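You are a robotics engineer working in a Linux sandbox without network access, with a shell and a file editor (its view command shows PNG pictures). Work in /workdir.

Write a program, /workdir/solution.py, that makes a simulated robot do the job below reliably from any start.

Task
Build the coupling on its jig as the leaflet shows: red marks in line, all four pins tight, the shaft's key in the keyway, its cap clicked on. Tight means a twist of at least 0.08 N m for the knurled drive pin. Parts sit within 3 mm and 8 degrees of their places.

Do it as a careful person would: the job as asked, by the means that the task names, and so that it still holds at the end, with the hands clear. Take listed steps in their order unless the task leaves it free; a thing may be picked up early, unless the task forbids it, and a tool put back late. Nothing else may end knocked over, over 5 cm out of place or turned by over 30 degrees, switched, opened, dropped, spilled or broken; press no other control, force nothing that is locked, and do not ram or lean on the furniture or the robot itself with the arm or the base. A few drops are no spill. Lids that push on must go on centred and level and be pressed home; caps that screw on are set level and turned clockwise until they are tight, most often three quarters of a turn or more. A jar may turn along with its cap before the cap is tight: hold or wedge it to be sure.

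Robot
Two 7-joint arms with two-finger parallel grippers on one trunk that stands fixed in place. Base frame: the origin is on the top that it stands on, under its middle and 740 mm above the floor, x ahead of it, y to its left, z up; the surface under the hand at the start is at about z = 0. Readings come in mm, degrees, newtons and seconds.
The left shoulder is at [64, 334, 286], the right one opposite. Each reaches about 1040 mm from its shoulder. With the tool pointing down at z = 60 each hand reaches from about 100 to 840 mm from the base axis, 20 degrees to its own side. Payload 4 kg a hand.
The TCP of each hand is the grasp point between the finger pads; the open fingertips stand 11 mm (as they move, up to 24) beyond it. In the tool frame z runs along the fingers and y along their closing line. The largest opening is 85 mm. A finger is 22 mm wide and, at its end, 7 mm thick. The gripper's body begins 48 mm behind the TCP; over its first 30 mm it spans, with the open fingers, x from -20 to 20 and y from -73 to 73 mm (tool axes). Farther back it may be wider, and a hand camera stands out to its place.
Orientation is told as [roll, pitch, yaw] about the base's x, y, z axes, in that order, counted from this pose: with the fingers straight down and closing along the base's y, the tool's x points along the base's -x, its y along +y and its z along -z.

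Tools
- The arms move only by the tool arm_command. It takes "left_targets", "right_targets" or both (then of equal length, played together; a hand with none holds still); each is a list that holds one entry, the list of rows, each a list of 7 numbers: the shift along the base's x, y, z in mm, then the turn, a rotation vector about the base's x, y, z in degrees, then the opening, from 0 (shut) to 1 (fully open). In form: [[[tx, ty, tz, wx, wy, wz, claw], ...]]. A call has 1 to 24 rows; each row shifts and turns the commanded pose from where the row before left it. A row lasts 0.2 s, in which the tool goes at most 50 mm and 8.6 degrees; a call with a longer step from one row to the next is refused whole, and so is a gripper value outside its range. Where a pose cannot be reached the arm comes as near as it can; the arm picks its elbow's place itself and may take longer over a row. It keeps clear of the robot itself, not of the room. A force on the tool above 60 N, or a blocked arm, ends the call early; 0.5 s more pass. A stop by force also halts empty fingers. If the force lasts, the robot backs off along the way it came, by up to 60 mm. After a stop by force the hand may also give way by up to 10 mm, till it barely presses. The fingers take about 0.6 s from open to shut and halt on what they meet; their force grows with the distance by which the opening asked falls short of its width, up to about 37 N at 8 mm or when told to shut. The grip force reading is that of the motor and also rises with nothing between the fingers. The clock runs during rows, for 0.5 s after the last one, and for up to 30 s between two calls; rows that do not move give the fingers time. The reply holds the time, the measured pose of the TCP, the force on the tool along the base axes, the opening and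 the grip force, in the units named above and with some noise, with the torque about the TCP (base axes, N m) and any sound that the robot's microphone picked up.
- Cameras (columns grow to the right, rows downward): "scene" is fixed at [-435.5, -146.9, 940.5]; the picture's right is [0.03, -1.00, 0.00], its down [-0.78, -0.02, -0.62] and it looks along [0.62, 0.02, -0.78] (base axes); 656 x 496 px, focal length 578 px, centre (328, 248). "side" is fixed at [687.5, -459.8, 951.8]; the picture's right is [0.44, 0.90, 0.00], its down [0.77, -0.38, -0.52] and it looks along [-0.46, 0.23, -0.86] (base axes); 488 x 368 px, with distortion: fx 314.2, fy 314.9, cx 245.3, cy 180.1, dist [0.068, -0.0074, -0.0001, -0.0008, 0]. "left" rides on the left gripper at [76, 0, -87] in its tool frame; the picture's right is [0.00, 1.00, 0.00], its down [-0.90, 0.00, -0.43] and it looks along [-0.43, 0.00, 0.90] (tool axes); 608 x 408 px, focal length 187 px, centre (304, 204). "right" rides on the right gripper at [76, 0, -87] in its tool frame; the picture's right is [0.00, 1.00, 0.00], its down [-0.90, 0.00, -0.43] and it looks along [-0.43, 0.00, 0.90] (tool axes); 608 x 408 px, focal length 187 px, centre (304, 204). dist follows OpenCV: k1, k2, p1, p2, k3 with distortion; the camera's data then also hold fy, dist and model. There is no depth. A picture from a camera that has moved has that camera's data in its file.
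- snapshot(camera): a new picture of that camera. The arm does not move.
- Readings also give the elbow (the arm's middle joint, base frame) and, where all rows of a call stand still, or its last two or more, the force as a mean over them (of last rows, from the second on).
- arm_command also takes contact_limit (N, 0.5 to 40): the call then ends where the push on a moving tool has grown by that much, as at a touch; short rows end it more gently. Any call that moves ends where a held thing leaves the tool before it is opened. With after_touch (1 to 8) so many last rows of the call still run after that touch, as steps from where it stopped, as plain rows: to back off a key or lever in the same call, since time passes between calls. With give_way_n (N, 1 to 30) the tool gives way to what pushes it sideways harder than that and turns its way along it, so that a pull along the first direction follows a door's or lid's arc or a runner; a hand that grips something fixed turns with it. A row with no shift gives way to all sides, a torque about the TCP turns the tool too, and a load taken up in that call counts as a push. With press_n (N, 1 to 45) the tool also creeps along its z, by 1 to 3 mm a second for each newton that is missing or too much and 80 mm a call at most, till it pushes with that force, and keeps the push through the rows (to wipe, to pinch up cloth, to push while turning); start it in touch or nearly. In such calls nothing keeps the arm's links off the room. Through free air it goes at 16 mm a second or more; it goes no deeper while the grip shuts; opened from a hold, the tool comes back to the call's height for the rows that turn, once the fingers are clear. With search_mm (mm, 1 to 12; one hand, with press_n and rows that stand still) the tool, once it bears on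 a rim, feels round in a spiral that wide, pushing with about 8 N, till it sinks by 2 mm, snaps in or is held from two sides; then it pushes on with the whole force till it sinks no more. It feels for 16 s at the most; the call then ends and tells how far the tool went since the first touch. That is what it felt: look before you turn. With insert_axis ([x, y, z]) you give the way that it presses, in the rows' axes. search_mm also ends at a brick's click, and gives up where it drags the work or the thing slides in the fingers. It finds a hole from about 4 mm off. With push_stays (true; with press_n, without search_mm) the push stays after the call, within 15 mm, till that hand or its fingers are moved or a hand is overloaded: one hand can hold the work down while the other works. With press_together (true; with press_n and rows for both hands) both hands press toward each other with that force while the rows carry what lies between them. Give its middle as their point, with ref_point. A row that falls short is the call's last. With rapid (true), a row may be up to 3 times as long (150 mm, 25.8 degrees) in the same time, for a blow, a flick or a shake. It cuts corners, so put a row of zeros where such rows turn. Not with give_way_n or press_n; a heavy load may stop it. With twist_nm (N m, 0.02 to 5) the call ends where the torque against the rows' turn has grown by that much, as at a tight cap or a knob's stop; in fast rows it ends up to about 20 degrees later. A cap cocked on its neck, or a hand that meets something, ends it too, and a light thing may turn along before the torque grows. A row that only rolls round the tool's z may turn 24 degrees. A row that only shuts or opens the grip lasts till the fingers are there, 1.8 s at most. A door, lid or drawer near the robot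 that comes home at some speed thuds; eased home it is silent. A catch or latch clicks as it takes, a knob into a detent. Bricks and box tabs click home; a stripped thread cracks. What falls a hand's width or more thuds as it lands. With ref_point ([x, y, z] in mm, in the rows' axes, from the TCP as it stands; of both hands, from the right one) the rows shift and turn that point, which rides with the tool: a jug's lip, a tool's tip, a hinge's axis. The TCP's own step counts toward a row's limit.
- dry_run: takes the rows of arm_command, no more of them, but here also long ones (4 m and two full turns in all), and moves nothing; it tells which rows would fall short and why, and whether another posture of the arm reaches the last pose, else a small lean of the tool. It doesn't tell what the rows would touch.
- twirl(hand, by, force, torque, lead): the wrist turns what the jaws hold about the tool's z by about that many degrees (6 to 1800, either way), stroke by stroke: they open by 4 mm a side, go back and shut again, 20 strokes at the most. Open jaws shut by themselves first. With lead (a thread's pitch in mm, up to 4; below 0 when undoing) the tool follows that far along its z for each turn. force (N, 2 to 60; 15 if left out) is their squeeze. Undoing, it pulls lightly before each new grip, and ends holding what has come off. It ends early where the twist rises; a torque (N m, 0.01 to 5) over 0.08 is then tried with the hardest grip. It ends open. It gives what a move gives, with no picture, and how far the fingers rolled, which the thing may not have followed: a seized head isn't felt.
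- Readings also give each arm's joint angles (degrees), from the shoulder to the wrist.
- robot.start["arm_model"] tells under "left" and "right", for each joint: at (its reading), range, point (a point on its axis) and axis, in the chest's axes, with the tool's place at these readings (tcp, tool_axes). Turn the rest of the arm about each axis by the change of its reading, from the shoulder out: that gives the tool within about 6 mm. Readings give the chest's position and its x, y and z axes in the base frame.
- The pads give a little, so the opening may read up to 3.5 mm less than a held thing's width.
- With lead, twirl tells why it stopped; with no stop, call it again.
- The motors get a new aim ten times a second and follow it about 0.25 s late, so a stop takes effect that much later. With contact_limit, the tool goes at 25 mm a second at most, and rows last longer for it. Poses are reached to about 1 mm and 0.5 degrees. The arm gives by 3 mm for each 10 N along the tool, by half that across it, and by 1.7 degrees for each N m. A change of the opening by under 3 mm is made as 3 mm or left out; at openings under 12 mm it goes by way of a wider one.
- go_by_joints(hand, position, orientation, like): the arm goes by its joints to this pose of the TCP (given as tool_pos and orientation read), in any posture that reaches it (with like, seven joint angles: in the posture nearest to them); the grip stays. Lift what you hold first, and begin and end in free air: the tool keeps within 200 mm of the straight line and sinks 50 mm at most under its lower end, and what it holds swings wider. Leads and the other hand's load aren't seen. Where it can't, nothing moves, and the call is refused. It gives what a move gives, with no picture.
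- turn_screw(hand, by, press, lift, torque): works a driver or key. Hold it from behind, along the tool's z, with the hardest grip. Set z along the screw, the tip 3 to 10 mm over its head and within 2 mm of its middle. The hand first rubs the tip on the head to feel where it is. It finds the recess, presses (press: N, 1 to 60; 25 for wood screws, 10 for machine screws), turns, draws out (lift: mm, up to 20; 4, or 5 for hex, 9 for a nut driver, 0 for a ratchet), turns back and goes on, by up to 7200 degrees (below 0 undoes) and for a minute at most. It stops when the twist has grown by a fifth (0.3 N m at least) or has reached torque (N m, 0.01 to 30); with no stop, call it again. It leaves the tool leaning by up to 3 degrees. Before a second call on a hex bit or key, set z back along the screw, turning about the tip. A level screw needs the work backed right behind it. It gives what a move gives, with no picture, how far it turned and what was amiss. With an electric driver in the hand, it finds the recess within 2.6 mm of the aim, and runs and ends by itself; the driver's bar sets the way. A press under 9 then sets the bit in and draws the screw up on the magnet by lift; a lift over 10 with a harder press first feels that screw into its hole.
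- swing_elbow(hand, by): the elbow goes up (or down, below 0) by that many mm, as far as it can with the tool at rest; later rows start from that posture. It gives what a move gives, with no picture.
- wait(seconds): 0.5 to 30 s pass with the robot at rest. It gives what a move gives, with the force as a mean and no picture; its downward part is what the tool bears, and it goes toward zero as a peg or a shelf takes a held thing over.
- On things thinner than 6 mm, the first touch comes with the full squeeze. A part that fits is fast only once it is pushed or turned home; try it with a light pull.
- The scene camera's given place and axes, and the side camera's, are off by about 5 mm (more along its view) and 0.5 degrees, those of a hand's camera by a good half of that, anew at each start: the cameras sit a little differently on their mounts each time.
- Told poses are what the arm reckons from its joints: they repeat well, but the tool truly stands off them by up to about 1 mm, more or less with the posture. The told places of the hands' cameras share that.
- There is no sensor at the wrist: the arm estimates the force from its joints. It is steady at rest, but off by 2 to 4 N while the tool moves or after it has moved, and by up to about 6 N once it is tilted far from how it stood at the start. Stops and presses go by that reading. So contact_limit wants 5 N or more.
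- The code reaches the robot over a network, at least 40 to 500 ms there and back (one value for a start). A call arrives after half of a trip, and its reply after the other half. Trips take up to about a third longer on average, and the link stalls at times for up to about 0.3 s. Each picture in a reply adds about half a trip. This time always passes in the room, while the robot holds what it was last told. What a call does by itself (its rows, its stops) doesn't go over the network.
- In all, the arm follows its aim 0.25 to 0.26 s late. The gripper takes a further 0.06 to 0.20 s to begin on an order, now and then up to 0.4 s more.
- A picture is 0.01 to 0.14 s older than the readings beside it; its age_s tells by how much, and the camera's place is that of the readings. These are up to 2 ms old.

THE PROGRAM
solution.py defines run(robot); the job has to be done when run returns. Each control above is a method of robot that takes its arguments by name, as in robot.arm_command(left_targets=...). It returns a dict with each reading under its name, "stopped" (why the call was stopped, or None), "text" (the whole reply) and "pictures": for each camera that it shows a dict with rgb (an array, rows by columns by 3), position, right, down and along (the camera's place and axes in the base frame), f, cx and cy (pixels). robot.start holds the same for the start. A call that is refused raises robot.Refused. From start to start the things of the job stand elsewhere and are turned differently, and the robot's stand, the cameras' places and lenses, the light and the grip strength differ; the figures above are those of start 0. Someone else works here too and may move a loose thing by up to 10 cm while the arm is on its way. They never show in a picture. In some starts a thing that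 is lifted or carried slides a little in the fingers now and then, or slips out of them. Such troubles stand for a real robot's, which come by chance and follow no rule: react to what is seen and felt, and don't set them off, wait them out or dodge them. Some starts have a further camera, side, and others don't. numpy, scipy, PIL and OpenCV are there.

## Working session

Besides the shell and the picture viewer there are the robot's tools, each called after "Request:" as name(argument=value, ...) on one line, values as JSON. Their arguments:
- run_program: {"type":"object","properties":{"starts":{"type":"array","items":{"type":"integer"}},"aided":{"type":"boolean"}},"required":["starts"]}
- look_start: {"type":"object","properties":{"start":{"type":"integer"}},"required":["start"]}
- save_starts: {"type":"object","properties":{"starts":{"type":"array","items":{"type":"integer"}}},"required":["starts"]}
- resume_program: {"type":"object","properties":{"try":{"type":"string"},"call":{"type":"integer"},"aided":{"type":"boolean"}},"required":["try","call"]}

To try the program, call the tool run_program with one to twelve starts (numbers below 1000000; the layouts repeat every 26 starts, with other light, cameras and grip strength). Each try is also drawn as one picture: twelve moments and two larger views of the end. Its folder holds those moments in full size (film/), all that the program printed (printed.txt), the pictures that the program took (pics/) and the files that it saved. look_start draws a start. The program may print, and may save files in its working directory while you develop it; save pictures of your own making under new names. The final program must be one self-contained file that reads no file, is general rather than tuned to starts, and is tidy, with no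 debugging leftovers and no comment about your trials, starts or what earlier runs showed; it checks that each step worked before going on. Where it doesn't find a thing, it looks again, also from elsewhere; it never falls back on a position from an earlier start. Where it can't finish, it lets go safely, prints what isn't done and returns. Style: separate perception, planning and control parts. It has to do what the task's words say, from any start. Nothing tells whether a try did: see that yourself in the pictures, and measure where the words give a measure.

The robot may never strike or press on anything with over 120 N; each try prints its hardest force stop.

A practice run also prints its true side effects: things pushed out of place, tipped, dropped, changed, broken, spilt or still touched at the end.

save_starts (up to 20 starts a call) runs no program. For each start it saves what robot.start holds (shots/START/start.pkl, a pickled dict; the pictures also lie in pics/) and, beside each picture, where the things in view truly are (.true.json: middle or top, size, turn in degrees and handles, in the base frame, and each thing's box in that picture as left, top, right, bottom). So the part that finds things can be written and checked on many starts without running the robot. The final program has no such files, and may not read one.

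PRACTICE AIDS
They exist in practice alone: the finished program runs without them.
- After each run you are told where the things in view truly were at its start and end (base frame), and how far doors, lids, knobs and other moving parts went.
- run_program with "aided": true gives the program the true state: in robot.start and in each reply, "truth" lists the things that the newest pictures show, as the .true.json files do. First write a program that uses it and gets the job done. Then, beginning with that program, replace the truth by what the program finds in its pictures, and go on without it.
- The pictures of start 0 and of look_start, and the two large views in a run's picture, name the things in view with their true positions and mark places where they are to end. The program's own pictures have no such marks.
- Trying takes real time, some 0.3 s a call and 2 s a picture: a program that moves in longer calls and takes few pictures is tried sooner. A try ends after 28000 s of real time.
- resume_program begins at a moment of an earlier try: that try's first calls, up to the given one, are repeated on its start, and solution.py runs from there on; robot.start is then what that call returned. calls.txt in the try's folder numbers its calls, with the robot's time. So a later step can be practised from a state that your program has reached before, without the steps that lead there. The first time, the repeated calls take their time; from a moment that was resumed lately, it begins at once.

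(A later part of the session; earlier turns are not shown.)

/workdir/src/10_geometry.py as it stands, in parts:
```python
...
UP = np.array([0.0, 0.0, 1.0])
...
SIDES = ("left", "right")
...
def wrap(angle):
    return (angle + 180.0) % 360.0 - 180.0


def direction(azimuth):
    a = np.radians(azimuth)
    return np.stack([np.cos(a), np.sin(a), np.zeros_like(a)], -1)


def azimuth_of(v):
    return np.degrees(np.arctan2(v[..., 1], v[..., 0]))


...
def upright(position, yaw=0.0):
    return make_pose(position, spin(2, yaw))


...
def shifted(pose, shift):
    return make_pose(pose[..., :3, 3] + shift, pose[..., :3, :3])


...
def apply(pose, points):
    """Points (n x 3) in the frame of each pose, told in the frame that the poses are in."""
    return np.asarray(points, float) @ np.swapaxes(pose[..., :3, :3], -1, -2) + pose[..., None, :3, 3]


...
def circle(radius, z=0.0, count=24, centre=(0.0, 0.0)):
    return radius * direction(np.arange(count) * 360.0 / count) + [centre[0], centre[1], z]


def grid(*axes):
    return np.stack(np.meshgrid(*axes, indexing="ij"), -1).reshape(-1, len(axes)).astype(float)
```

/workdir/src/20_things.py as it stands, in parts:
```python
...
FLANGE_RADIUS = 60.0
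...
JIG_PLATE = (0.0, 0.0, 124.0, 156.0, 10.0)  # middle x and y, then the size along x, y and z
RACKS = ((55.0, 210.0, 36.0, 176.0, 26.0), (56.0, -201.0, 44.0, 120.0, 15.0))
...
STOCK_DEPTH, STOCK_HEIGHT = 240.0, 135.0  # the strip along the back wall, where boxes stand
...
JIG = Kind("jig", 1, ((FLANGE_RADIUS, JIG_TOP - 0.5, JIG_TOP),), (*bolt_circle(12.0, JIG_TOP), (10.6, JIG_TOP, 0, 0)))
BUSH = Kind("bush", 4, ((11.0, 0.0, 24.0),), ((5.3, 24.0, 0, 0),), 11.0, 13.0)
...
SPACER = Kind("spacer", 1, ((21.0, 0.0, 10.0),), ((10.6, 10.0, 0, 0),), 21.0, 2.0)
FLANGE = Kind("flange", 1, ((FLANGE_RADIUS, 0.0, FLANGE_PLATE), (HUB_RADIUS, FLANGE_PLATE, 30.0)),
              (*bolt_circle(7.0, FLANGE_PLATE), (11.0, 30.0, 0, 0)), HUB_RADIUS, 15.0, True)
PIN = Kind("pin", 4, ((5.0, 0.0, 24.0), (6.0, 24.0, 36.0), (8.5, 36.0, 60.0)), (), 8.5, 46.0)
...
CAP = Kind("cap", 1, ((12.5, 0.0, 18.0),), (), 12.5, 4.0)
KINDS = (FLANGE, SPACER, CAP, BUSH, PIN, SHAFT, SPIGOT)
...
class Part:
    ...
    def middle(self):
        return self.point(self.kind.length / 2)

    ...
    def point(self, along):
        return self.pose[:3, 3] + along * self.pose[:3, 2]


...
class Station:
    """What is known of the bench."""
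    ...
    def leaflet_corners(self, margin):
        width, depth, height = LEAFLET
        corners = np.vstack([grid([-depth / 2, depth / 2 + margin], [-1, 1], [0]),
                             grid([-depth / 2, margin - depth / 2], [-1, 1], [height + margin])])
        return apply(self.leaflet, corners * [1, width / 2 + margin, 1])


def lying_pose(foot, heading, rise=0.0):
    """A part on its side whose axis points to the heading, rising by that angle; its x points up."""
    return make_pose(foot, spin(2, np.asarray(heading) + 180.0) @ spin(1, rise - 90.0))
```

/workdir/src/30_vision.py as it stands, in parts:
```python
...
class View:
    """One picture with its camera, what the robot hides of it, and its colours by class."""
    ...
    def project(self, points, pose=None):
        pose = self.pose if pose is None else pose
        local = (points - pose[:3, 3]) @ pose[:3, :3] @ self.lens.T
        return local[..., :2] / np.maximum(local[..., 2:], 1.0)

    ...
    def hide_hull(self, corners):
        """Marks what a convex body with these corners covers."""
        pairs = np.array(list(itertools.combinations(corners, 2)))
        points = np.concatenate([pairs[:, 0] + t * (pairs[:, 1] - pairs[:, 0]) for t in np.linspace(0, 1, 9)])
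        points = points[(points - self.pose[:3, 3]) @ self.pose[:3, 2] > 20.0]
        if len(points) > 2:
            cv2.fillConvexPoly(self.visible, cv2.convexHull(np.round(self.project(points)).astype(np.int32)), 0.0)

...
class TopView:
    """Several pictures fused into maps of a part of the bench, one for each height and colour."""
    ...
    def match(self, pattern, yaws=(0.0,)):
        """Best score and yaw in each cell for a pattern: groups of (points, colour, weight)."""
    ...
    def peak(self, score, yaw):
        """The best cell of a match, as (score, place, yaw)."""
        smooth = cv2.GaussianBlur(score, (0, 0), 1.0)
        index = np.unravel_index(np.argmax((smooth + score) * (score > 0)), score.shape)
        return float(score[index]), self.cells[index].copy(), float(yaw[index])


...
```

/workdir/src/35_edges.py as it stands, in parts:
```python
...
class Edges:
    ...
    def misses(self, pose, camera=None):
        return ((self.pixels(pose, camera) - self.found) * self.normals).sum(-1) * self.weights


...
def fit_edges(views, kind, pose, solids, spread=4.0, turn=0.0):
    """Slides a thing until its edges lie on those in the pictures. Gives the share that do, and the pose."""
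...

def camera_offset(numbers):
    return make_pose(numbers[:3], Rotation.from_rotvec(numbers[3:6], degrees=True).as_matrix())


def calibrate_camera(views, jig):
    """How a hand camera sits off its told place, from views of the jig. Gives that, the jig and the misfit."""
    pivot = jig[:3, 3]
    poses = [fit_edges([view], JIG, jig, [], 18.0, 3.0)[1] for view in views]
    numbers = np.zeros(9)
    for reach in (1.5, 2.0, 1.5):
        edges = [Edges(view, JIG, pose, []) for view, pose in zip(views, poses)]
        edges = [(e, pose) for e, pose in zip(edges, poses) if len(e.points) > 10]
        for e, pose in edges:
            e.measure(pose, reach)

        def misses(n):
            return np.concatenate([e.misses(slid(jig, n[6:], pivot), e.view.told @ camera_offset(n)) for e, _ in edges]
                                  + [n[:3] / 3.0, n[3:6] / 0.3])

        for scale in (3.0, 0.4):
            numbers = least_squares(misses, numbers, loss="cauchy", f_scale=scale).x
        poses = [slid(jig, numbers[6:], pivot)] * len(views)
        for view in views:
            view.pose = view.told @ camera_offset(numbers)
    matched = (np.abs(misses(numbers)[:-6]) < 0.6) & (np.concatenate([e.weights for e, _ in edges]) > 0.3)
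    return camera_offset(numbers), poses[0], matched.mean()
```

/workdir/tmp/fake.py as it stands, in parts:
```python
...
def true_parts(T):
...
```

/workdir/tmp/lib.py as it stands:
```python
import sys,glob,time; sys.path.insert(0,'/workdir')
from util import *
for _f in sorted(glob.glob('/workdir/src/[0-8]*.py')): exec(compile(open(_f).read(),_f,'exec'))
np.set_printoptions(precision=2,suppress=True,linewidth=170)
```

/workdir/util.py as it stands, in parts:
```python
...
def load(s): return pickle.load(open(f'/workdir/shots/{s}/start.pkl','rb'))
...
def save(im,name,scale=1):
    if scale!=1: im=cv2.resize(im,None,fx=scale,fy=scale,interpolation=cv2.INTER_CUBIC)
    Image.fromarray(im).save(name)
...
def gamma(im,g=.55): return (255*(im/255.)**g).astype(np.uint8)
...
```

Request:
run_program(starts=[3,6,9,17,22,24], aided=true)

```text
start 3: the program ran to its end; ended at 238 s after 93 calls; force stops 0; side effects: none; picture: runs/008_start3/film.png
truly, at the start (base frame, mm): buffer bush middle [521.0, -251.0, 12.0], turned 167.0 degrees; buffer bush middle [510.0, -378.0, 12.0], turned 171.0 degrees; buffer bush middle [463.0, -222.0, 12.0], turned -23.0 degrees; buffer bush middle [511.0, -310.0, 12.0], turned -146.0 degrees; centring spigot middle [169.0, -358.0, 17.0], turned 60.0 degrees; bronze spacer middle [377.0, -141.0, 5.0], turned 14.0 degrees; coupling flange middle [228.0, 84.0, 15.0], turned 132.0 degrees; keyed shaft middle [249.0, -142.0, 38.0], turned -77.0 degrees; shaft cap middle [69.0, -207.0, 9.0], turned -169.0 degrees; knurled drive pin middle [170.0, -250.0, 9.0], turned -139.0 degrees; knurled drive pin middle [553.0, -578.0, 9.0], turned 3.0 degrees; knurled drive pin middle [416.0, -356.0, 9.0], turned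 7.0 degrees; knurled drive pin middle [388.0, -515.0, 9.0], turned -40.0 degrees; leaflet middle [578.0, -58.0, 133.0], turned -52.0 degrees
truly, at the end (base frame, mm): buffer bush middle [521.0, -251.0, 12.0], turned 167.0 degrees; buffer bush middle [510.0, -378.0, 12.0], turned 171.0 degrees; buffer bush middle [463.0, -222.0, 12.0], turned -23.0 degrees; buffer bush middle [511.0, -310.0, 12.0], turned -146.0 degrees; centring spigot middle [169.0, -358.0, 17.0], turned 60.0 degrees; bronze spacer middle [377.0, -141.0, 5.0], turned 14.0 degrees; coupling flange middle [228.0, 84.0, 15.0], turned 132.0 degrees; keyed shaft middle [249.0, -142.0, 38.0], turned -77.0 degrees; shaft cap middle [69.0, -207.0, 9.0], turned -169.0 degrees; knurled drive pin middle [170.0, -250.0, 9.0], turned -139.0 degrees; knurled drive pin middle [553.0, -578.0, 9.0], turned 3.0 degrees; knurled drive pin middle [416.0, -356.0, 9.0], turned 7.0 degrees; knurled drive pin middle [388.0, -515.0, 9.0], turned -40.0 degrees; buffer box middle [290.0, 346.0, 26.0], turned -37.0 degrees
rest {'left': array([ 25., -28.,   0., 100.,   0., 100.,   0.]), 'right': array([-140.,    8.,   -0.,   72.,   -0.,  100.,   -0.])} 1.140943004
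right calibration [-0.7  0.2 -2.1] [0.05 0.19 0.42] [ 331.7 -261.6] -135.3 0.8384747215081405 7
left calibration [-3.1 -1.2  3.2] [ 0.06  0.44 -0.49] [ 332.4 -262. ] -134.6 0.722007722007722 7
surveyed 128.7 10.029308103
end 237.6 15.230096548999999

start 6: the program ran to its end; ended at 316 s after 114 calls; force stops 0; side effects: none; picture: runs/008_start6/film.png
truly, at the start (base frame, mm): buffer bush middle [264.0, -84.0, 12.0], turned 68.0 degrees; buffer bush middle [154.0, -100.0, 12.0], turned 38.0 degrees; buffer bush middle [130.0, -49.0, 12.0], turned -20.0 degrees; buffer bush middle [313.0, 85.0, 12.0], turned -10.0 degrees; centring spigot middle [143.0, 381.0, 17.0], turned -75.0 degrees; bronze spacer middle [334.0, 172.0, 5.0], turned 170.0 degrees; coupling flange middle [279.0, 659.0, 15.0], turned 94.0 degrees; keyed shaft middle [322.0, 389.0, 38.0], turned -133.0 degrees; shaft cap middle [300.0, 543.0, 9.0], turned 103.0 degrees; knurled drive pin middle [271.0, 74.0, 9.0], turned -158.0 degrees; knurled drive pin middle [-6.0, 105.0, 9.0], turned -166.0 degrees; knurled drive pin middle [139.0, 199.0, 9.0], turned -46.0 degrees; knurled drive pin middle [120.0, 110.0, 9.0], turned -70.0 degrees; leaflet middle [503.0, 169.0, 133.0], turned -90.0 degrees
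truly, at the end (base frame, mm): buffer bush middle [264.0, -84.0, 12.0], turned 68.0 degrees; buffer bush middle [154.0, -100.0, 12.0], turned 38.0 degrees; buffer bush middle [130.0, -49.0, 12.0], turned -20.0 degrees; buffer bush middle [313.0, 85.0, 12.0], turned -10.0 degrees; centring spigot middle [143.0, 381.0, 17.0], turned -75.0 degrees; bronze spacer middle [334.0, 172.0, 5.0], turned 170.0 degrees; coupling flange middle [279.0, 659.0, 15.0], turned 94.0 degrees; keyed shaft middle [322.0, 389.0, 38.0], turned -133.0 degrees; shaft cap middle [300.0, 543.0, 9.0], turned 103.0 degrees; knurled drive pin middle [271.0, 74.0, 9.0], turned -158.0 degrees; knurled drive pin middle [-6.0, 105.0, 9.0], turned -166.0 degrees; knurled drive pin middle [139.0, 199.0, 9.0], turned -46.0 degrees; knurled drive pin middle [120.0, 110.0, 9.0], turned -70.0 degrees; leaflet middle [503.0, 169.0, 133.0], turned -90.0 degrees
rest {'left': array([-150.,    8.,    0.,   72.,    0.,  100.,    0.]), 'right': array([-50.,   8.,  -0.,  72.,  -0., 100.,  -0.])} 1.4763180850000002
left calibration [-1.6  0.4 -1.6] [-0.14  0.08  0.2 ] [250.1 280.1] 179.8 0.8075601374570447 7
right calibration [ 3.   1.9 -2.9] [-0.21 -0.05 -0.26] [250.8 279.2] -179.8 0.7414760466119983 7
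surveyed 153.9 10.518684425
end 316.2 20.128859613

start 9: the program ran to its end; ended at 291 s after 106 calls; force stops 0; side effects: none; picture: runs/008_start9/film.png
truly, at the start (base frame, mm): buffer bush middle [525.0, -381.0, 12.0], turned 65.0 degrees; buffer bush middle [554.0, -550.0, 12.0], turned -72.0 degrees; buffer bush middle [601.0, -489.0, 12.0], turned 51.0 degrees; buffer bush middle [313.0, -398.0, 12.0], turned 152.0 degrees; centring spigot middle [266.0, -141.0, 17.0], turned -9.0 degrees; bronze spacer middle [138.0, -286.0, 5.0], turned -120.0 degrees; coupling flange middle [176.0, 50.0, 15.0], turned 23.0 degrees; keyed shaft middle [84.0, -254.0, 38.0], turned 169.0 degrees; shaft cap middle [438.0, -154.0, 9.0], turned 167.0 degrees; knurled drive pin middle [475.0, -347.0, 9.0], turned 123.0 degrees; knurled drive pin middle [226.0, -344.0, 9.0], turned 96.0 degrees; knurled drive pin middle [469.0, -409.0, 9.0], turned 83.0 degrees; knurled drive pin middle [424.0, -294.0, 15.0], turned -65.0 degrees; leaflet middle [560.0, -85.0, 133.0], turned -46.0 degrees
truly, at the end (base frame, mm): buffer bush middle [525.0, -381.0, 12.0], turned 65.0 degrees; buffer bush middle [554.0, -550.0, 12.0], turned -72.0 degrees; buffer bush middle [601.0, -489.0, 12.0], turned 51.0 degrees; buffer bush middle [313.0, -398.0, 12.0], turned 152.0 degrees; centring spigot middle [266.0, -141.0, 17.0], turned -9.0 degrees; bronze spacer middle [138.0, -286.0, 5.0], turned -120.0 degrees; coupling flange middle [176.0, 50.0, 15.0], turned 23.0 degrees; keyed shaft middle [84.0, -254.0, 38.0], turned 169.0 degrees; shaft cap middle [438.0, -154.0, 9.0], turned 167.0 degrees; knurled drive pin middle [475.0, -347.0, 9.0], turned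 123.0 degrees; knurled drive pin middle [226.0, -344.0, 9.0], turned 96.0 degrees; knurled drive pin middle [469.0, -409.0, 9.0], turned 83.0 degrees; knurled drive pin middle [424.0, -294.0, 15.0], turned -65.0 degrees; leaflet middle [560.0, -85.0, 133.0], turned -46.0 degrees; buffer box middle [290.0, 346.0, 26.0], turned -37.0 degrees
rest {'left': array([ 25., -28.,   0., 100.,   0., 100.,   0.]), 'right': array([-140.,    8.,   -0.,   72.,   -0.,  100.,   -0.])} 0.953148521
right calibration [ 0.3  0.1 -0.6] [0.4  0.02 0.07] [ 332.9 -261.4] -135.2 0.7815450643776825 7
left calibration [ 0.2  2.5 -1.2] [0.07 0.07 0.12] [ 331.9 -261.2] -135.0 0.8128479657387581 7
surveyed 148.8 9.742670656
end 290.1 17.42388296

start 17: the program ran to its end; ended at 277 s after 109 calls; force stops 0; side effects: none; picture: runs/008_start17/film.png
truly, at the start (base frame, mm): buffer bush middle [337.0, 54.0, 12.0], turned 156.0 degrees; buffer bush middle [200.0, 249.0, 12.0], turned -93.0 degrees; buffer bush middle [295.0, -159.0, 12.0], turned -61.0 degrees; buffer bush middle [269.0, -109.0, 12.0], turned 51.0 degrees; centring spigot middle [-4.0, 113.0, 17.0], turned 136.0 degrees; bronze spacer middle [297.0, 299.0, 5.0], turned -149.0 degrees; coupling flange middle [399.0, 472.0, 15.0], turned -27.0 degrees; keyed shaft middle [291.0, 206.0, 38.0], turned 16.0 degrees; shaft cap middle [58.0, 71.0, 9.0], turned -49.0 degrees; knurled drive pin middle [80.0, -139.0, 9.0], turned 126.0 degrees; knurled drive pin middle [122.0, 142.0, 13.0], turned -176.0 degrees; knurled drive pin middle [239.0, -186.0, 9.0], turned -124.0 degrees; knurled drive pin middle [234.0, -275.0, 9.0], turned -5.0 degrees; leaflet middle [491.0, 141.0, 133.0], turned -85.0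 degrees; coupling carton middle [590.0, -390.0, 65.0], turned -93.0 degrees
truly, at the end (base frame, mm): buffer bush middle [337.0, 54.0, 12.0], turned 156.0 degrees; buffer bush middle [200.0, 249.0, 12.0], turned -93.0 degrees; buffer bush middle [295.0, -159.0, 12.0], turned -61.0 degrees; buffer bush middle [269.0, -109.0, 12.0], turned 51.0 degrees; centring spigot middle [-4.0, 113.0, 17.0], turned 136.0 degrees; bronze spacer middle [297.0, 299.0, 5.0], turned -149.0 degrees; coupling flange middle [399.0, 472.0, 15.0], turned -27.0 degrees; keyed shaft middle [291.0, 206.0, 38.0], turned 16.0 degrees; shaft cap middle [58.0, 71.0, 9.0], turned -49.0 degrees; knurled drive pin middle [80.0, -139.0, 9.0], turned 126.0 degrees; knurled drive pin middle [122.0, 142.0, 13.0], turned -176.0 degrees; knurled drive pin middle [239.0, -186.0, 9.0], turned -124.0 degrees; knurled drive pin middle [234.0, -275.0, 9.0], turned -5.0 degrees; coupling carton middle [590.0, -390.0, 65.0], turned -93.0 degrees
rest {'left': array([-110.,    8.,    0.,   72.,    0.,  100.,    0.]), 'right': array([-70.,   8.,  -0.,  72.,  -0., 100.,  -0.])} 0.8833440750000001
left calibration [ 1.6 -1.   3.6] [ 0.02 -0.   -0.88] [199.7 130. ] -179.3 0.6973344797936372 7
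right calibration [-0.   3.  -3.2] [ 0.04  0.54 -1.58] [200.6 129.4] -178.4 0.6879828326180257 7
surveyed 143.1 8.150337039
end 276.2 15.311318109

start 22: the program ran to its end; ended at 337 s after 135 calls; force stops 0; side effects: none; picture: runs/008_start22/film.png
truly, at the start (base frame, mm): buffer bush middle [159.0, 39.0, 12.0], turned 16.0 degrees; buffer bush middle [117.0, 71.0, 12.0], turned 180.0 degrees; buffer bush middle [221.0, -36.0, 12.0], turned 141.0 degrees; buffer bush middle [164.0, -19.0, 12.0], turned -102.0 degrees; centring spigot middle [399.0, 420.0, 17.0], turned -9.0 degrees; bronze spacer middle [331.0, 454.0, 5.0], turned -110.0 degrees; coupling flange middle [66.0, 541.0, 15.0], turned 15.0 degrees; keyed shaft middle [25.0, 244.0, 38.0], turned -144.0 degrees; shaft cap middle [277.0, 249.0, 9.0], turned -29.0 degrees; knurled drive pin middle [160.0, -78.0, 9.0], turned 16.0 degrees; knurled drive pin middle [182.0, 273.0, 14.0], turned 86.0 degrees; knurled drive pin middle [228.0, 18.0, 9.0], turned -26.0 degrees; knurled drive pin middle [17.0, 148.0, 9.0], turned -109.0 degrees; buffer box middle [550.0, 640.0, 26.0], turned -82.0 degrees; leaflet middle [462.0, 131.0, 133.0], turned -75.0 degrees
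truly, at the end (base frame, mm): buffer bush middle [159.0, 39.0, 12.0], turned 16.0 degrees; buffer bush middle [117.0, 71.0, 12.0], turned 180.0 degrees; buffer bush middle [221.0, -36.0, 12.0], turned 141.0 degrees; buffer bush middle [164.0, -19.0, 12.0], turned -102.0 degrees; centring spigot middle [399.0, 420.0, 17.0], turned -9.0 degrees; bronze spacer middle [331.0, 454.0, 5.0], turned -110.0 degrees; coupling flange middle [66.0, 541.0, 15.0], turned 15.0 degrees; keyed shaft middle [25.0, 244.0, 38.0], turned -144.0 degrees; shaft cap middle [277.0, 249.0, 9.0], turned -29.0 degrees; knurled drive pin middle [160.0, -78.0, 9.0], turned 16.0 degrees; knurled drive pin middle [182.0, 273.0, 14.0], turned 86.0 degrees; knurled drive pin middle [228.0, 18.0, 9.0], turned -26.0 degrees; knurled drive pin middle [17.0, 148.0, 9.0], turned -109.0 degrees; leaflet middle [462.0, 131.0, 133.0], turned -75.0 degrees
rest {'left': array([-110.,    8.,    0.,   72.,    0.,  100.,    0.]), 'right': array([-60.,   8.,  -0.,  72.,  -0., 100.,  -0.])} 2.961413704
left calibration [ 0.2 -5.8  1.5] [-0.05 -0.   -0.12] [149.7 179.8] -179.9 0.7975487970948706 7
right calibration [1.6 1.6 3.7] [-0.05 -0.95  1.24] [149.8 180.1] 178.6 0.8160969277369104 7
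surveyed 215.5 16.353015793
end 336.8 23.933746969

start 24: the program ran to its end; ended at 276 s after 109 calls; force stops 0; side effects: none; picture: runs/008_start24/film.png
truly, at the start (base frame, mm): buffer bush middle [34.0, 94.0, 12.0], turned -161.0 degrees; buffer bush middle [134.0, 355.0, 12.0], turned 133.0 degrees; buffer bush middle [139.0, -97.0, 12.0], turned -163.0 degrees; buffer bush middle [237.0, -177.0, 12.0], turned -37.0 degrees; centring spigot middle [353.0, 246.0, 17.0], turned 39.0 degrees; bronze spacer middle [170.0, 496.0, 5.0], turned -32.0 degrees; coupling flange middle [148.0, 647.0, 15.0], turned 123.0 degrees; keyed shaft middle [419.0, 131.0, 38.0], turned 70.0 degrees; shaft cap middle [112.0, 247.0, 9.0], turned 102.0 degrees; knurled drive pin middle [215.0, 268.0, 14.0], turned 124.0 degrees; knurled drive pin middle [273.0, 271.0, 14.0], turned 80.0 degrees; knurled drive pin middle [403.0, -98.0, 9.0], turned -37.0 degrees; knurled drive pin middle [262.0, 21.0, 9.0], turned 86.0 degrees; leaflet middle [582.0, 201.0, 133.0], turned -86.0 degrees; buffer box middle [650.0, 640.0, 26.0], turned -82.0 degrees
truly, at the end (base frame, mm): buffer bush middle [34.0, 94.0, 12.0], turned -161.0 degrees; buffer bush middle [134.0, 355.0, 12.0], turned 133.0 degrees; buffer bush middle [139.0, -97.0, 12.0], turned -163.0 degrees; buffer bush middle [237.0, -177.0, 12.0], turned -37.0 degrees; centring spigot middle [353.0, 246.0, 17.0], turned 39.0 degrees; bronze spacer middle [170.0, 496.0, 5.0], turned -32.0 degrees; coupling flange middle [148.0, 647.0, 15.0], turned 123.0 degrees; keyed shaft middle [419.0, 131.0, 38.0], turned 70.0 degrees; shaft cap middle [112.0, 247.0, 9.0], turned 102.0 degrees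; knurled drive pin middle [215.0, 268.0, 14.0], turned 124.0 degrees; knurled drive pin middle [273.0, 271.0, 14.0], turned 80.0 degrees; knurled drive pin middle [403.0, -98.0, 9.0], turned -37.0 degrees; knurled drive pin middle [262.0, 21.0, 9.0], turned 86.0 degrees; leaflet middle [582.0, 201.0, 133.0], turned -86.0 degrees
rest {'left': array([-125.,    8.,    0.,   72.,    0.,  100.,    0.]), 'right': array([-65.,   8.,  -0.,  72.,  -0., 100.,  -0.])} 0.8727375669999999
left calibration [ 2.1  0.7 -0.7] [ 0.4  -0.14  0.5 ] [249.8 179.7] 179.3 0.7195382642154767 7
right calibration [-0.8 -0.7 -1.3] [-0.01 -0.21  0.11] [249.7 179.4] 179.8 0.7339647008179079 7
surveyed 143.0 8.054335218999999
end 275.8 14.992365935999999
```

```bash
cd /workdir; python3 - <<'E'
p='src/35_edges.py';s=open(p).read()
s=s.replace("+ [n[:3] / 3.0, n[3:6] / 0.3])","+ [np.tile(n[:6] * CAMERA_DOUBT, 100)])")
s=s.replace("np.abs(misses(numbers)[:-6])","np.abs(misses(numbers)[:-600])")
s=s.replace("def camera_offset(numbers):","CAMERA_DOUBT = np.array([0.02, 0.02, 0.02, 0.4, 0.4, 0.4])  # pixels of misfit for each mm and degree\n\n\ndef camera_offset(numbers):")
open(p,'w').write(s)
E
cat >> tmp/fake.py <<'E'
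DATA={0:'007',14:'007',3:'008',6:'008',9:'008',17:'008',22:'008',24:'008'}
def data(n):
    out,jig,leaf,wall,fix,T=pickle.load(open(f'/workdir/runs/{DATA[n]}_start{n}/out.pkl','rb'))
    st=Station(jig,leaf,wall);V=[]
    for tag,cam,pic,sph,q in out:
        v=View(cam,pic,sph);v.pose=v.told@fix.get(cam,np.eye(4));v.hide_hull(st.leaflet_corners(6.));v.tag=tag;V.append(v)
    return st,V,T
def crop(v,X,half=36,scale=4,g=.7):
    u=v.project(np.array([X],float))[0];M=np.array([[1/scale,0,u[0]-half],[0,1/scale,u[1]-half]])
    im=cv2.warpAffine(v.rgb,M,(2*half*scale,2*half*scale),flags=cv2.INTER_CUBIC|cv2.WARP_INVERSE_MAP)
    return gamma(np.clip(im,0,255),g).copy(),lambda P:(P-(u-half))*scale
E
cat > tmp/t6.py <<'E'
exec(open('/workdir/tmp/fake.py').read())
rows=[]
for n in (0,3,6,9,17,22,24,14):
    st,V,T=data(n)
    for side in SIDES:
        W=[v for v in V if v.tag=='survey' and v.name==side][:7]
        fix,jig,q=calibrate_camera(W,st.jig)
        print(n,side,fix[:3,3],Rotation.from_matrix(fix[:3,:3]).as_rotvec(degrees=True),jig[:2,3],azimuth_of(jig[:3,0]).round(1),'%.2f'%q,[(fit_edges([v],JIG,jig,[],3,2)[1][:2,3]-jig[:2,3]).round(1).tolist() for v in W])
    C=[v for v in V if isinstance(v.tag,dict)]
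    pick=lambda name,k=0:[v for v in C if v.tag['name']==name][k]
    if n in(0,3,9,17,22):
      rows.append(np.hstack([crop(v,v.tag['centre'],32,3)[0] for v in [pick('buffer bush'),pick('centring spigot'),pick('bronze spacer'),pick('shaft cap'),pick('keyed shaft'),pick('keyed shaft',1),pick('keyed shaft',2),pick('knurled drive pin',1)]]))
save(np.vstack(rows),'tmp/a.png')
E
python3 tmp/t6.py
```

```text
0 left [4.4  0.33 6.3 ] [-0.14  0.44  0.23] [ 261.67 -190.88] -135.0 0.84 [[-0.1, -0.1], [0.0, -0.1], [-0.1, 0.2], [0.0, -0.0], [0.1, 0.0], [0.1, 0.2], [0.0, -0.3]]
0 right [-2.34 -0.52 -3.36] [ 0.03 -0.15  0.03] [ 260.3  -191.56] -134.6 0.71 [[0.1, -0.3], [-0.1, 0.2], [0.2, -1.0], [0.1, -0.1], [0.0, 0.1], [0.2, 0.2], [-0.2, 0.2]]
3 left [-2.23 -1.3   3.19] [0.04 0.17 0.  ] [ 332.44 -261.98] -135.2 0.72 [[-0.1, 0.2], [-0.1, -0.1], [0.3, -0.0], [-0.0, 0.1], [0.0, 0.0], [-0.1, 0.1], [0.2, -0.5]]
3 right [-0.93  0.23 -2.11] [0.06 0.26 0.21] [ 331.74 -261.64] -135.1 0.84 [[-0.1, -0.0], [0.1, 0.2], [-0.1, -0.2], [-0.1, 0.0], [0.1, 0.1], [0.0, -0.1], [0.0, -0.0]]
6 left [-1.67  0.46 -1.6 ] [-0.13  0.1   0.13] [250.12 280.09] 179.9 0.80 [[-0.1, 0.0], [-0.1, 0.1], [0.2, -0.2], [-0.0, 0.1], [0.0, 0.0], [0.1, 0.2], [-0.1, -0.4]]
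6 right [ 3.18  1.9  -2.9 ] [-0.2  -0.11 -0.12] [250.76 279.15] -179.9 0.74 [[0.2, 0.1], [0.0, -0.0], [-0.7, -1.0], [0.1, 0.1], [0.2, 0.1], [0.0, 0.1], [-0.4, -0.0]]
9 left [ 0.22  2.51 -1.25] [0.07 0.08 0.09] [ 331.93 -261.15] -135.0 0.81 [[0.0, 0.2], [0.1, 0.1], [0.1, -0.2], [-0.0, 0.1], [-0.1, 0.0], [0.0, 0.1], [-0.1, -0.2]]
9 right [ 0.32 -0.07 -0.61] [0.37 0.02 0.05] [ 332.92 -261.4 ] -135.1 0.78 [[0.1, 0.0], [0.1, 0.0], [-0.2, -0.3], [0.1, -0.0], [-0.1, 0.0], [0.1, -0.1], [-0.1, 0.4]]
17 left [ 2.37 -1.    3.61] [ 0.03 -0.26 -0.24] [199.71 129.95] -180.0 0.69 [[-0.3, 0.1], [0.0, 0.2], [0.7, -0.9], [-0.1, -0.1], [-0.2, 0.1], [0.1, 0.2], [0.2, -0.5]]
17 right [ 2.    3.1  -3.19] [ 0.06 -0.13 -0.14] [200.58 129.44] -180.0 0.69 [[0.0, 0.0], [0.1, 0.1], [-1.3, -0.8], [0.0, -0.0], [0.2, 0.1], [0.2, -0.1], [-0.2, 0.1]]
22 left [ 0.3  -5.78  1.49] [-0.03 -0.03 -0.08] [149.69 179.83] -180.0 0.79 [[0.0, -0.1], [0.2, -0.1], [-0.1, -0.0], [-0.0, -0.0], [-0.0, 0.1], [0.2, 0.0], [-0.2, -0.3]]
22 right [-0.31  1.59  3.67] [-0.07 -0.31 -0.01] [149.79 180.09] 180.0 0.81 [[-0.2, 0.1], [-0.0, 0.1], [0.4, -0.1], [0.0, 0.0], [-0.1, -0.0], [0.1, -0.0], [-0.1, -0.1]]
24 left [ 1.61  0.54 -0.7 ] [0.37 0.02 0.15] [249.77 179.73] 179.7 0.71 [[0.6, -0.1], [-0.4, 0.1], [-0.1, -0.3], [-0.0, 0.1], [0.2, 0.3], [0.1, 0.3], [-0.4, -0.5]]
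24 right [-1.03 -0.73 -1.27] [-0.01 -0.13  0.  ] [249.66 179.41] 179.9 0.74 [[0.3, 0.1], [-0.2, -0.0], [-0.1, -0.7], [0.1, 0.1], [0.2, 0.2], [0.1, 0.0], [-0.4, -0.0]]
14 left [ 3.35  0.45 -9.19] [ 0.1  -0.34 -0.13] [149.83 180.36] -179.8 0.73 [[0.1, 0.0], [0.2, 0.1], [-0.0, -0.5], [-0.2, -0.0], [-0.2, 0.0], [0.1, 0.1], [-0.0, 0.0]]
14 right [-2.38  0.74 -3.16] [-0.09  0.23  0.15] [150.05 179.97] -179.8 0.78 [[0.1, 0.2], [0.0, -0.0], [0.1, -0.5], [-0.0, 0.1], [0.1, 0.4], [0.2, 0.0], [-0.3, -0.2]]
```

View /workdir/tmp/a.png

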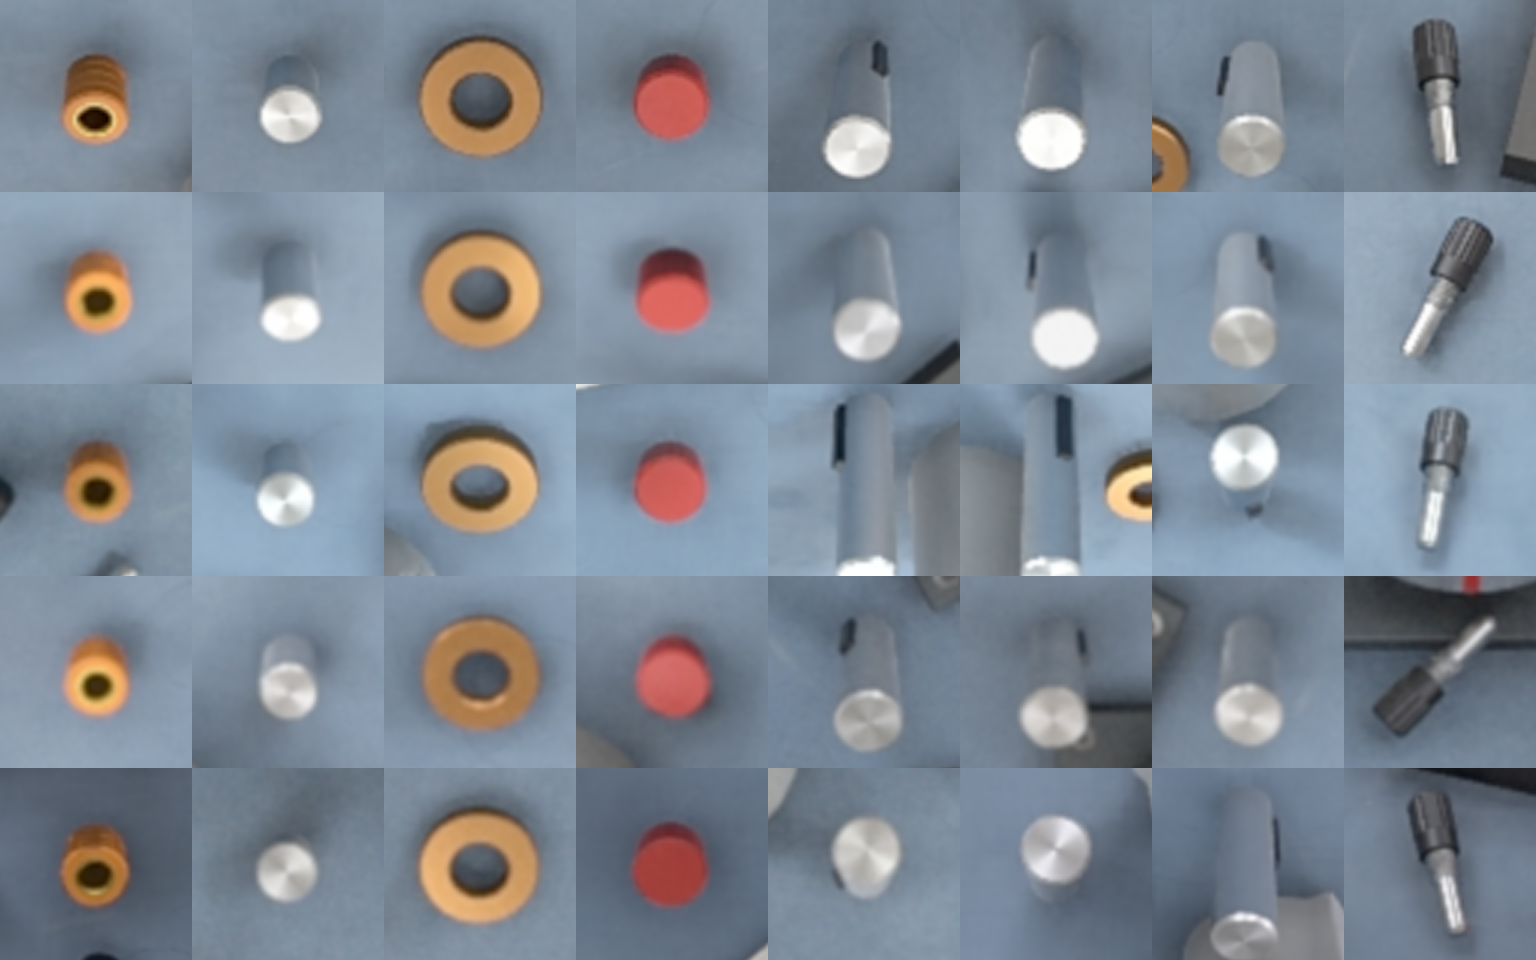

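```bash
cd /workdir; cat > src/36_parts.py <<'E'


def part_pattern(kind):
    """What a loose part looks like from above, about its middle; x points to its mark or along a pin to its head."""
    top = kind.length
    if kind is PIN:
        return [(grid([10, 15, 20, 26], [-4.5, 0, 4.5], [10]), "dark", 1.0),
                (grid([-26, -21, -16, -11], [0], [12]), "pale", 1.0),
                (np.vstack([grid([10, 18, 26], [-15, 15], [5]), grid([37], [-4, 4], [5])]), "bench", 1.0),
                (np.vstack([grid([-24, -16, -8], [-11, 11], [9]), [(-38, 0, 9)]]), "not pale", 1.0)]
    around = (circle(kind.radius + 9, 4, 16), "bench", 0.5)
    if kind is FLANGE:
        return [(np.vstack([circle(55, 12, 20), circle(31, 12, 10)]), "pale", 1.0), (circle(68, 6, 20), "bench", 1.0),
                (grid([36, 42, 48, 54], [0], [12]), "red", 0.3)]
    colour, radii = {BUSH: ("orange", [8.5]), SPACER: ("orange", [14, 18]), CAP: ("red", [4, 9])}.get(kind, ("pale", [2, 7]))
    return [(np.vstack([circle(r, top, 12) for r in radii]), colour, 1.5),
            (circle(kind.radius + 5, top, 16), "not " + colour, 1.5), around]


def resting_pose(kind, middle, yaw, jig):
    """The pose of a loose part; a pin lies on its side, maybe with one end up on the jig's plate."""
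    if kind is not PIN:
        return upright((*middle[:2], 0.0), yaw)
    along = np.arange(0.0, PIN.length + 1, 2.0)
    radii = np.array([max(r for r, z0, z1 in PIN.profile if z0 <= z <= z1) for z in along])
    below = apply(np.linalg.inv(jig), middle + (along - PIN.length / 2)[:, None] * direction(yaw))
    ground = JIG_PLATE[4] * (np.abs(below[:, :2]) < np.array(JIG_PLATE[2:4]) / 2 - 1.0).all(-1)
    rises = np.arange(-20.0, 21.0)[:, None]
    height = ground + radii * np.cos(np.radians(rises)) - (along - 40.0) * np.sin(np.radians(rises))
    best = np.argmin(height.max(-1))
    pose = lying_pose((*middle[:2], height[best].max()), yaw, rises[best, 0])
    return shifted(pose, (PIN.length / 2 - 40.0) * UP * pose[2, 2] - PIN.length / 2 * pose[:3, 2])


def find_parts(views, station, centre, half_size, step, kinds=KINDS, least=0.3):
    """The loose parts that the views show in a part of the bench, as (score, part), the surest first."""
    top = TopView(views, centre, half_size, step)
    local = apply(np.linalg.inv(station.jig), top.cells.reshape(-1, 3)).reshape(top.cells.shape)
    free = (np.hypot(local[..., 0], local[..., 1]) > FLANGE_RADIUS) & (local[..., 0] > STOCK_DEPTH - 80 - station.wall)
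    for x, y, length, width, _ in RACKS:
        free &= (np.abs(local[..., 0] - x) > length / 2) | (np.abs(local[..., 1] - y) > width / 2)
    found = []
    for kind in kinds:
        score, yaw = top.match(part_pattern(kind), np.arange(0, 360, 7.5) if kind in (PIN, FLANGE) else [0.0])
        score *= free
        for _ in range(kind.count + 3):
            value, place, turn = top.peak(score, yaw)
            if value > least:
                found.append((value, Part(kind, resting_pose(kind, place, turn, station.jig))))
            score[np.linalg.norm(top.cells - place, axis=-1) < 1.5 * kind.radius + 4] = 0
    kept = []
    for value, part in sorted(found, key=lambda pair: -pair[0]):
        if not any(overlap(part, other) for _, other in kept):
            kept.append((value, part))
    return kept


def overlap(part, other):
    a, b = (np.array([p.point(z)[:2] for z in np.linspace(6, p.kind.length - 6, 6)]) for p in (part, other))
    return np.linalg.norm(a[:, None] - b, axis=-1).min() < 0.7 * (part.kind.radius + other.kind.radius)
E
cat > tmp/t7.py <<'E'
exec(open('/workdir/tmp/fake.py').read())
for n in (map(int,sys.argv[1:]) if sys.argv[1:] else DATA):
    st,V,T=data(n);TP=true_parts(T)
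    W=[v for v in V if v.tag in('survey',)];t=time.time()
    F=find_parts(W,st,st.jig[:3,3],650,2.0,least=.15)
    good=[];bad=[];seen=[]
    for sc,p in F:
        m=[q for q in TP if q.kind is p.kind and np.linalg.norm(q.middle-p.middle)<10]
        if m:
            seen+=m;e=np.linalg.norm(m[0].middle-p.middle);i=2 if p.kind is PIN else 0
            good.append('%s %.2f/%.0f%s'%(p.kind.name[:3],sc,e,'/%.0f°'%wrap(azimuth_of(p.pose[:3,i])-azimuth_of(m[0].pose[:3,i])) if p.kind in(PIN,FLANGE) else ''))
        else: bad.append('%s %.2f %s'%(p.kind.name,sc,p.middle[:2].round()))
    print(n,len(W),'%.1fs'%(time.time()-t),*good);print('   FALSE',*bad,' MISSED',[(q.kind.name,q.middle) for q in TP if q not in seen])
E
python3 tmp/t7.py
```

```text
0 22 4.3s pin 0.90/1/178° sha 0.89/2 spa 0.88/2 pin 0.88/3/-179° spi 0.87/2 pin 0.85/1/-178° fla 0.85/3/-5° bus 0.65/2 bus 0.65/0 cap 0.62/1 bus 0.62/1 bus 0.57/1 pin 0.46/5/-21°
   FALSE shaft 0.63 [-26. 295.] shaft 0.58 [ 626. -719.] spigot 0.56 [ 672. -727.] spigot 0.56 [ 622. -781.] pin 0.55 [-194.  225.] shaft 0.54 [ 646. -261.] spigot 0.45 [ 732. -667.] bush 0.37 [ 824. -617.] pin 0.37 [ 672. -765.] bush 0.32 [-200.  301.] bush 0.32 [-268.  233.]  MISSED []
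14 22 4.3s pin 0.97/1/-179° spa 0.90/2 fla 0.88/3/-4° pin 0.82/1/118° spi 0.80/1 pin 0.80/0/180° pin 0.76/1/-173° bus 0.71/1 cap 0.65/1 bus 0.65/2 sha 0.65/1 bus 0.59/2 bus 0.56/1
   FALSE shaft 0.58 [  8. 808.] spigot 0.53 [100. 772.] shaft 0.46 [ 52. 806.] shaft 0.44 [-16. 808.] spigot 0.41 [-92. 364.] spigot 0.36 [ 86. 806.] pin 0.27 [ 302. -448.] bush 0.24 [ 448. -336.] bush 0.23 [ 466. -262.] bush 0.22 [ 444. -400.] pin 0.21 [ 454. -428.]  MISSED []
3 22 4.4s sha 0.94/1 spa 0.94/1 pin 0.93/0/132° spi 0.91/1 fla 0.82/0/3° pin 0.79/2/177° pin 0.78/2/175° pin 0.71/0/-180° bus 0.65/3 cap 0.64/2 bus 0.64/3 bus 0.61/3 bus 0.57/3
   FALSE spigot 0.57 [ 744. -798.] shaft 0.55 [ 742. -748.] spigot 0.54 [-132.  222.] shaft 0.52 [-92. 214.] shaft 0.52 [-128.  172.] spigot 0.45 [-88. 272.] bush 0.34 [ 878. -384.] bush 0.31 [ 960. -524.] pin 0.29 [ 736. -838.] pin 0.29 [ 950. -600.] bush 0.28 [-36. 322.] cap 0.16 [  92. -214.]  MISSED []
6 22 4.5s pin 0.93/2/-112° spa 0.90/2 pin 0.89/3/-179° spi 0.88/0 pin 0.86/1/175° sha 0.85/2 fla 0.84/2/4° pin 0.73/2/-179° bus 0.69/1 bus 0.65/1 cap 0.62/1 bus 0.60/1 bus 0.58/2
   FALSE spigot 0.47 [595. 855.] spigot 0.42 [483. 873.] shaft 0.41 [ 539. -153.] spigot 0.41 [563. 779.] shaft 0.38 [ 167. -349.] shaft 0.37 [279. 899.] bush 0.22 [ 567. -159.] pin 0.19 [ 593. -161.]  MISSED []
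9 22 4.7s spi 0.90/0 pin 0.87/1/-130° pin 0.87/1/-178° fla 0.86/3/-0° spa 0.81/2 sha 0.78/1 cap 0.75/1 pin 0.70/1/90° bus 0.66/1 bus 0.58/1 bus 0.56/2 bus 0.55/2 pin 0.46/5/42°
   FALSE spigot 0.59 [ 746. -799.] shaft 0.58 [ 744. -747.] spigot 0.54 [-132.  223.] shaft 0.49 [-216.   33.] shaft 0.48 [-130.  171.] spigot 0.44 [-68. 289.] bush 0.35 [ 882. -385.] pin 0.33 [ 740. -837.] bush 0.27 [ 618. -891.] bush 0.25 [ 962. -545.]  MISSED []
17 22 5.0s spi 0.81/6 spa 0.79/4 sha 0.78/3 cap 0.74/4 bus 0.65/2 pin 0.62/3/-175° fla 0.59/3/4° bus 0.56/3 pin 0.55/3/114° pin 0.53/4/-176° bus 0.42/4 bus 0.33/7 pin 0.30/2/-49°
   FALSE spigot 0.61 [241. 701.] shaft 0.58 [ 91. 761.] shaft 0.52 [135. 761.] shaft 0.46 [ 65. 761.] spigot 0.39 [203. 727.] spigot 0.34 [ 423. -433.] bush 0.19 [249. 753.] pin 0.15 [   3. -345.]  MISSED []
22 22 5.1s pin 0.91/4/176° fla 0.85/1/-0° sha 0.85/3 pin 0.81/2/177° cap 0.75/3 pin 0.70/4/-166° spi 0.70/2 bus 0.63/3 spa 0.61/2 bus 0.59/2 pin 0.54/4/-26° bus 0.51/2 bus 0.46/3
   FALSE spigot 0.51 [-136.  798.] shaft 0.51 [ 210. -354.] shaft 0.48 [376. 406.] shaft 0.43 [ 230. -366.] spigot 0.39 [-106.  786.] spigot 0.38 [ 250. -374.] bush 0.30 [ 442. -398.] bush 0.30 [ 444. -376.] bush 0.23 [ -48. -452.] pin 0.19 [ 300. -432.] pin 0.19 [ 406. -444.]  MISSED []
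24 22 5.0s sha 0.95/3 fla 0.91/4/-3° spi 0.86/1 pin 0.84/4/176° pin 0.80/1/-113° spa 0.75/2 cap 0.73/2 bus 0.65/2 pin 0.64/2/55° bus 0.61/2 pin 0.54/2/4° bus 0.54/1 bus 0.51/1
   FALSE shaft 0.60 [  60. -437.] shaft 0.52 [ 124. -437.] shaft 0.51 [110. 811.] spigot 0.48 [ 338. -403.] spigot 0.46 [-46. 573.] spigot 0.45 [340. 793.] bush 0.24 [ 568. -261.]  MISSED []
```

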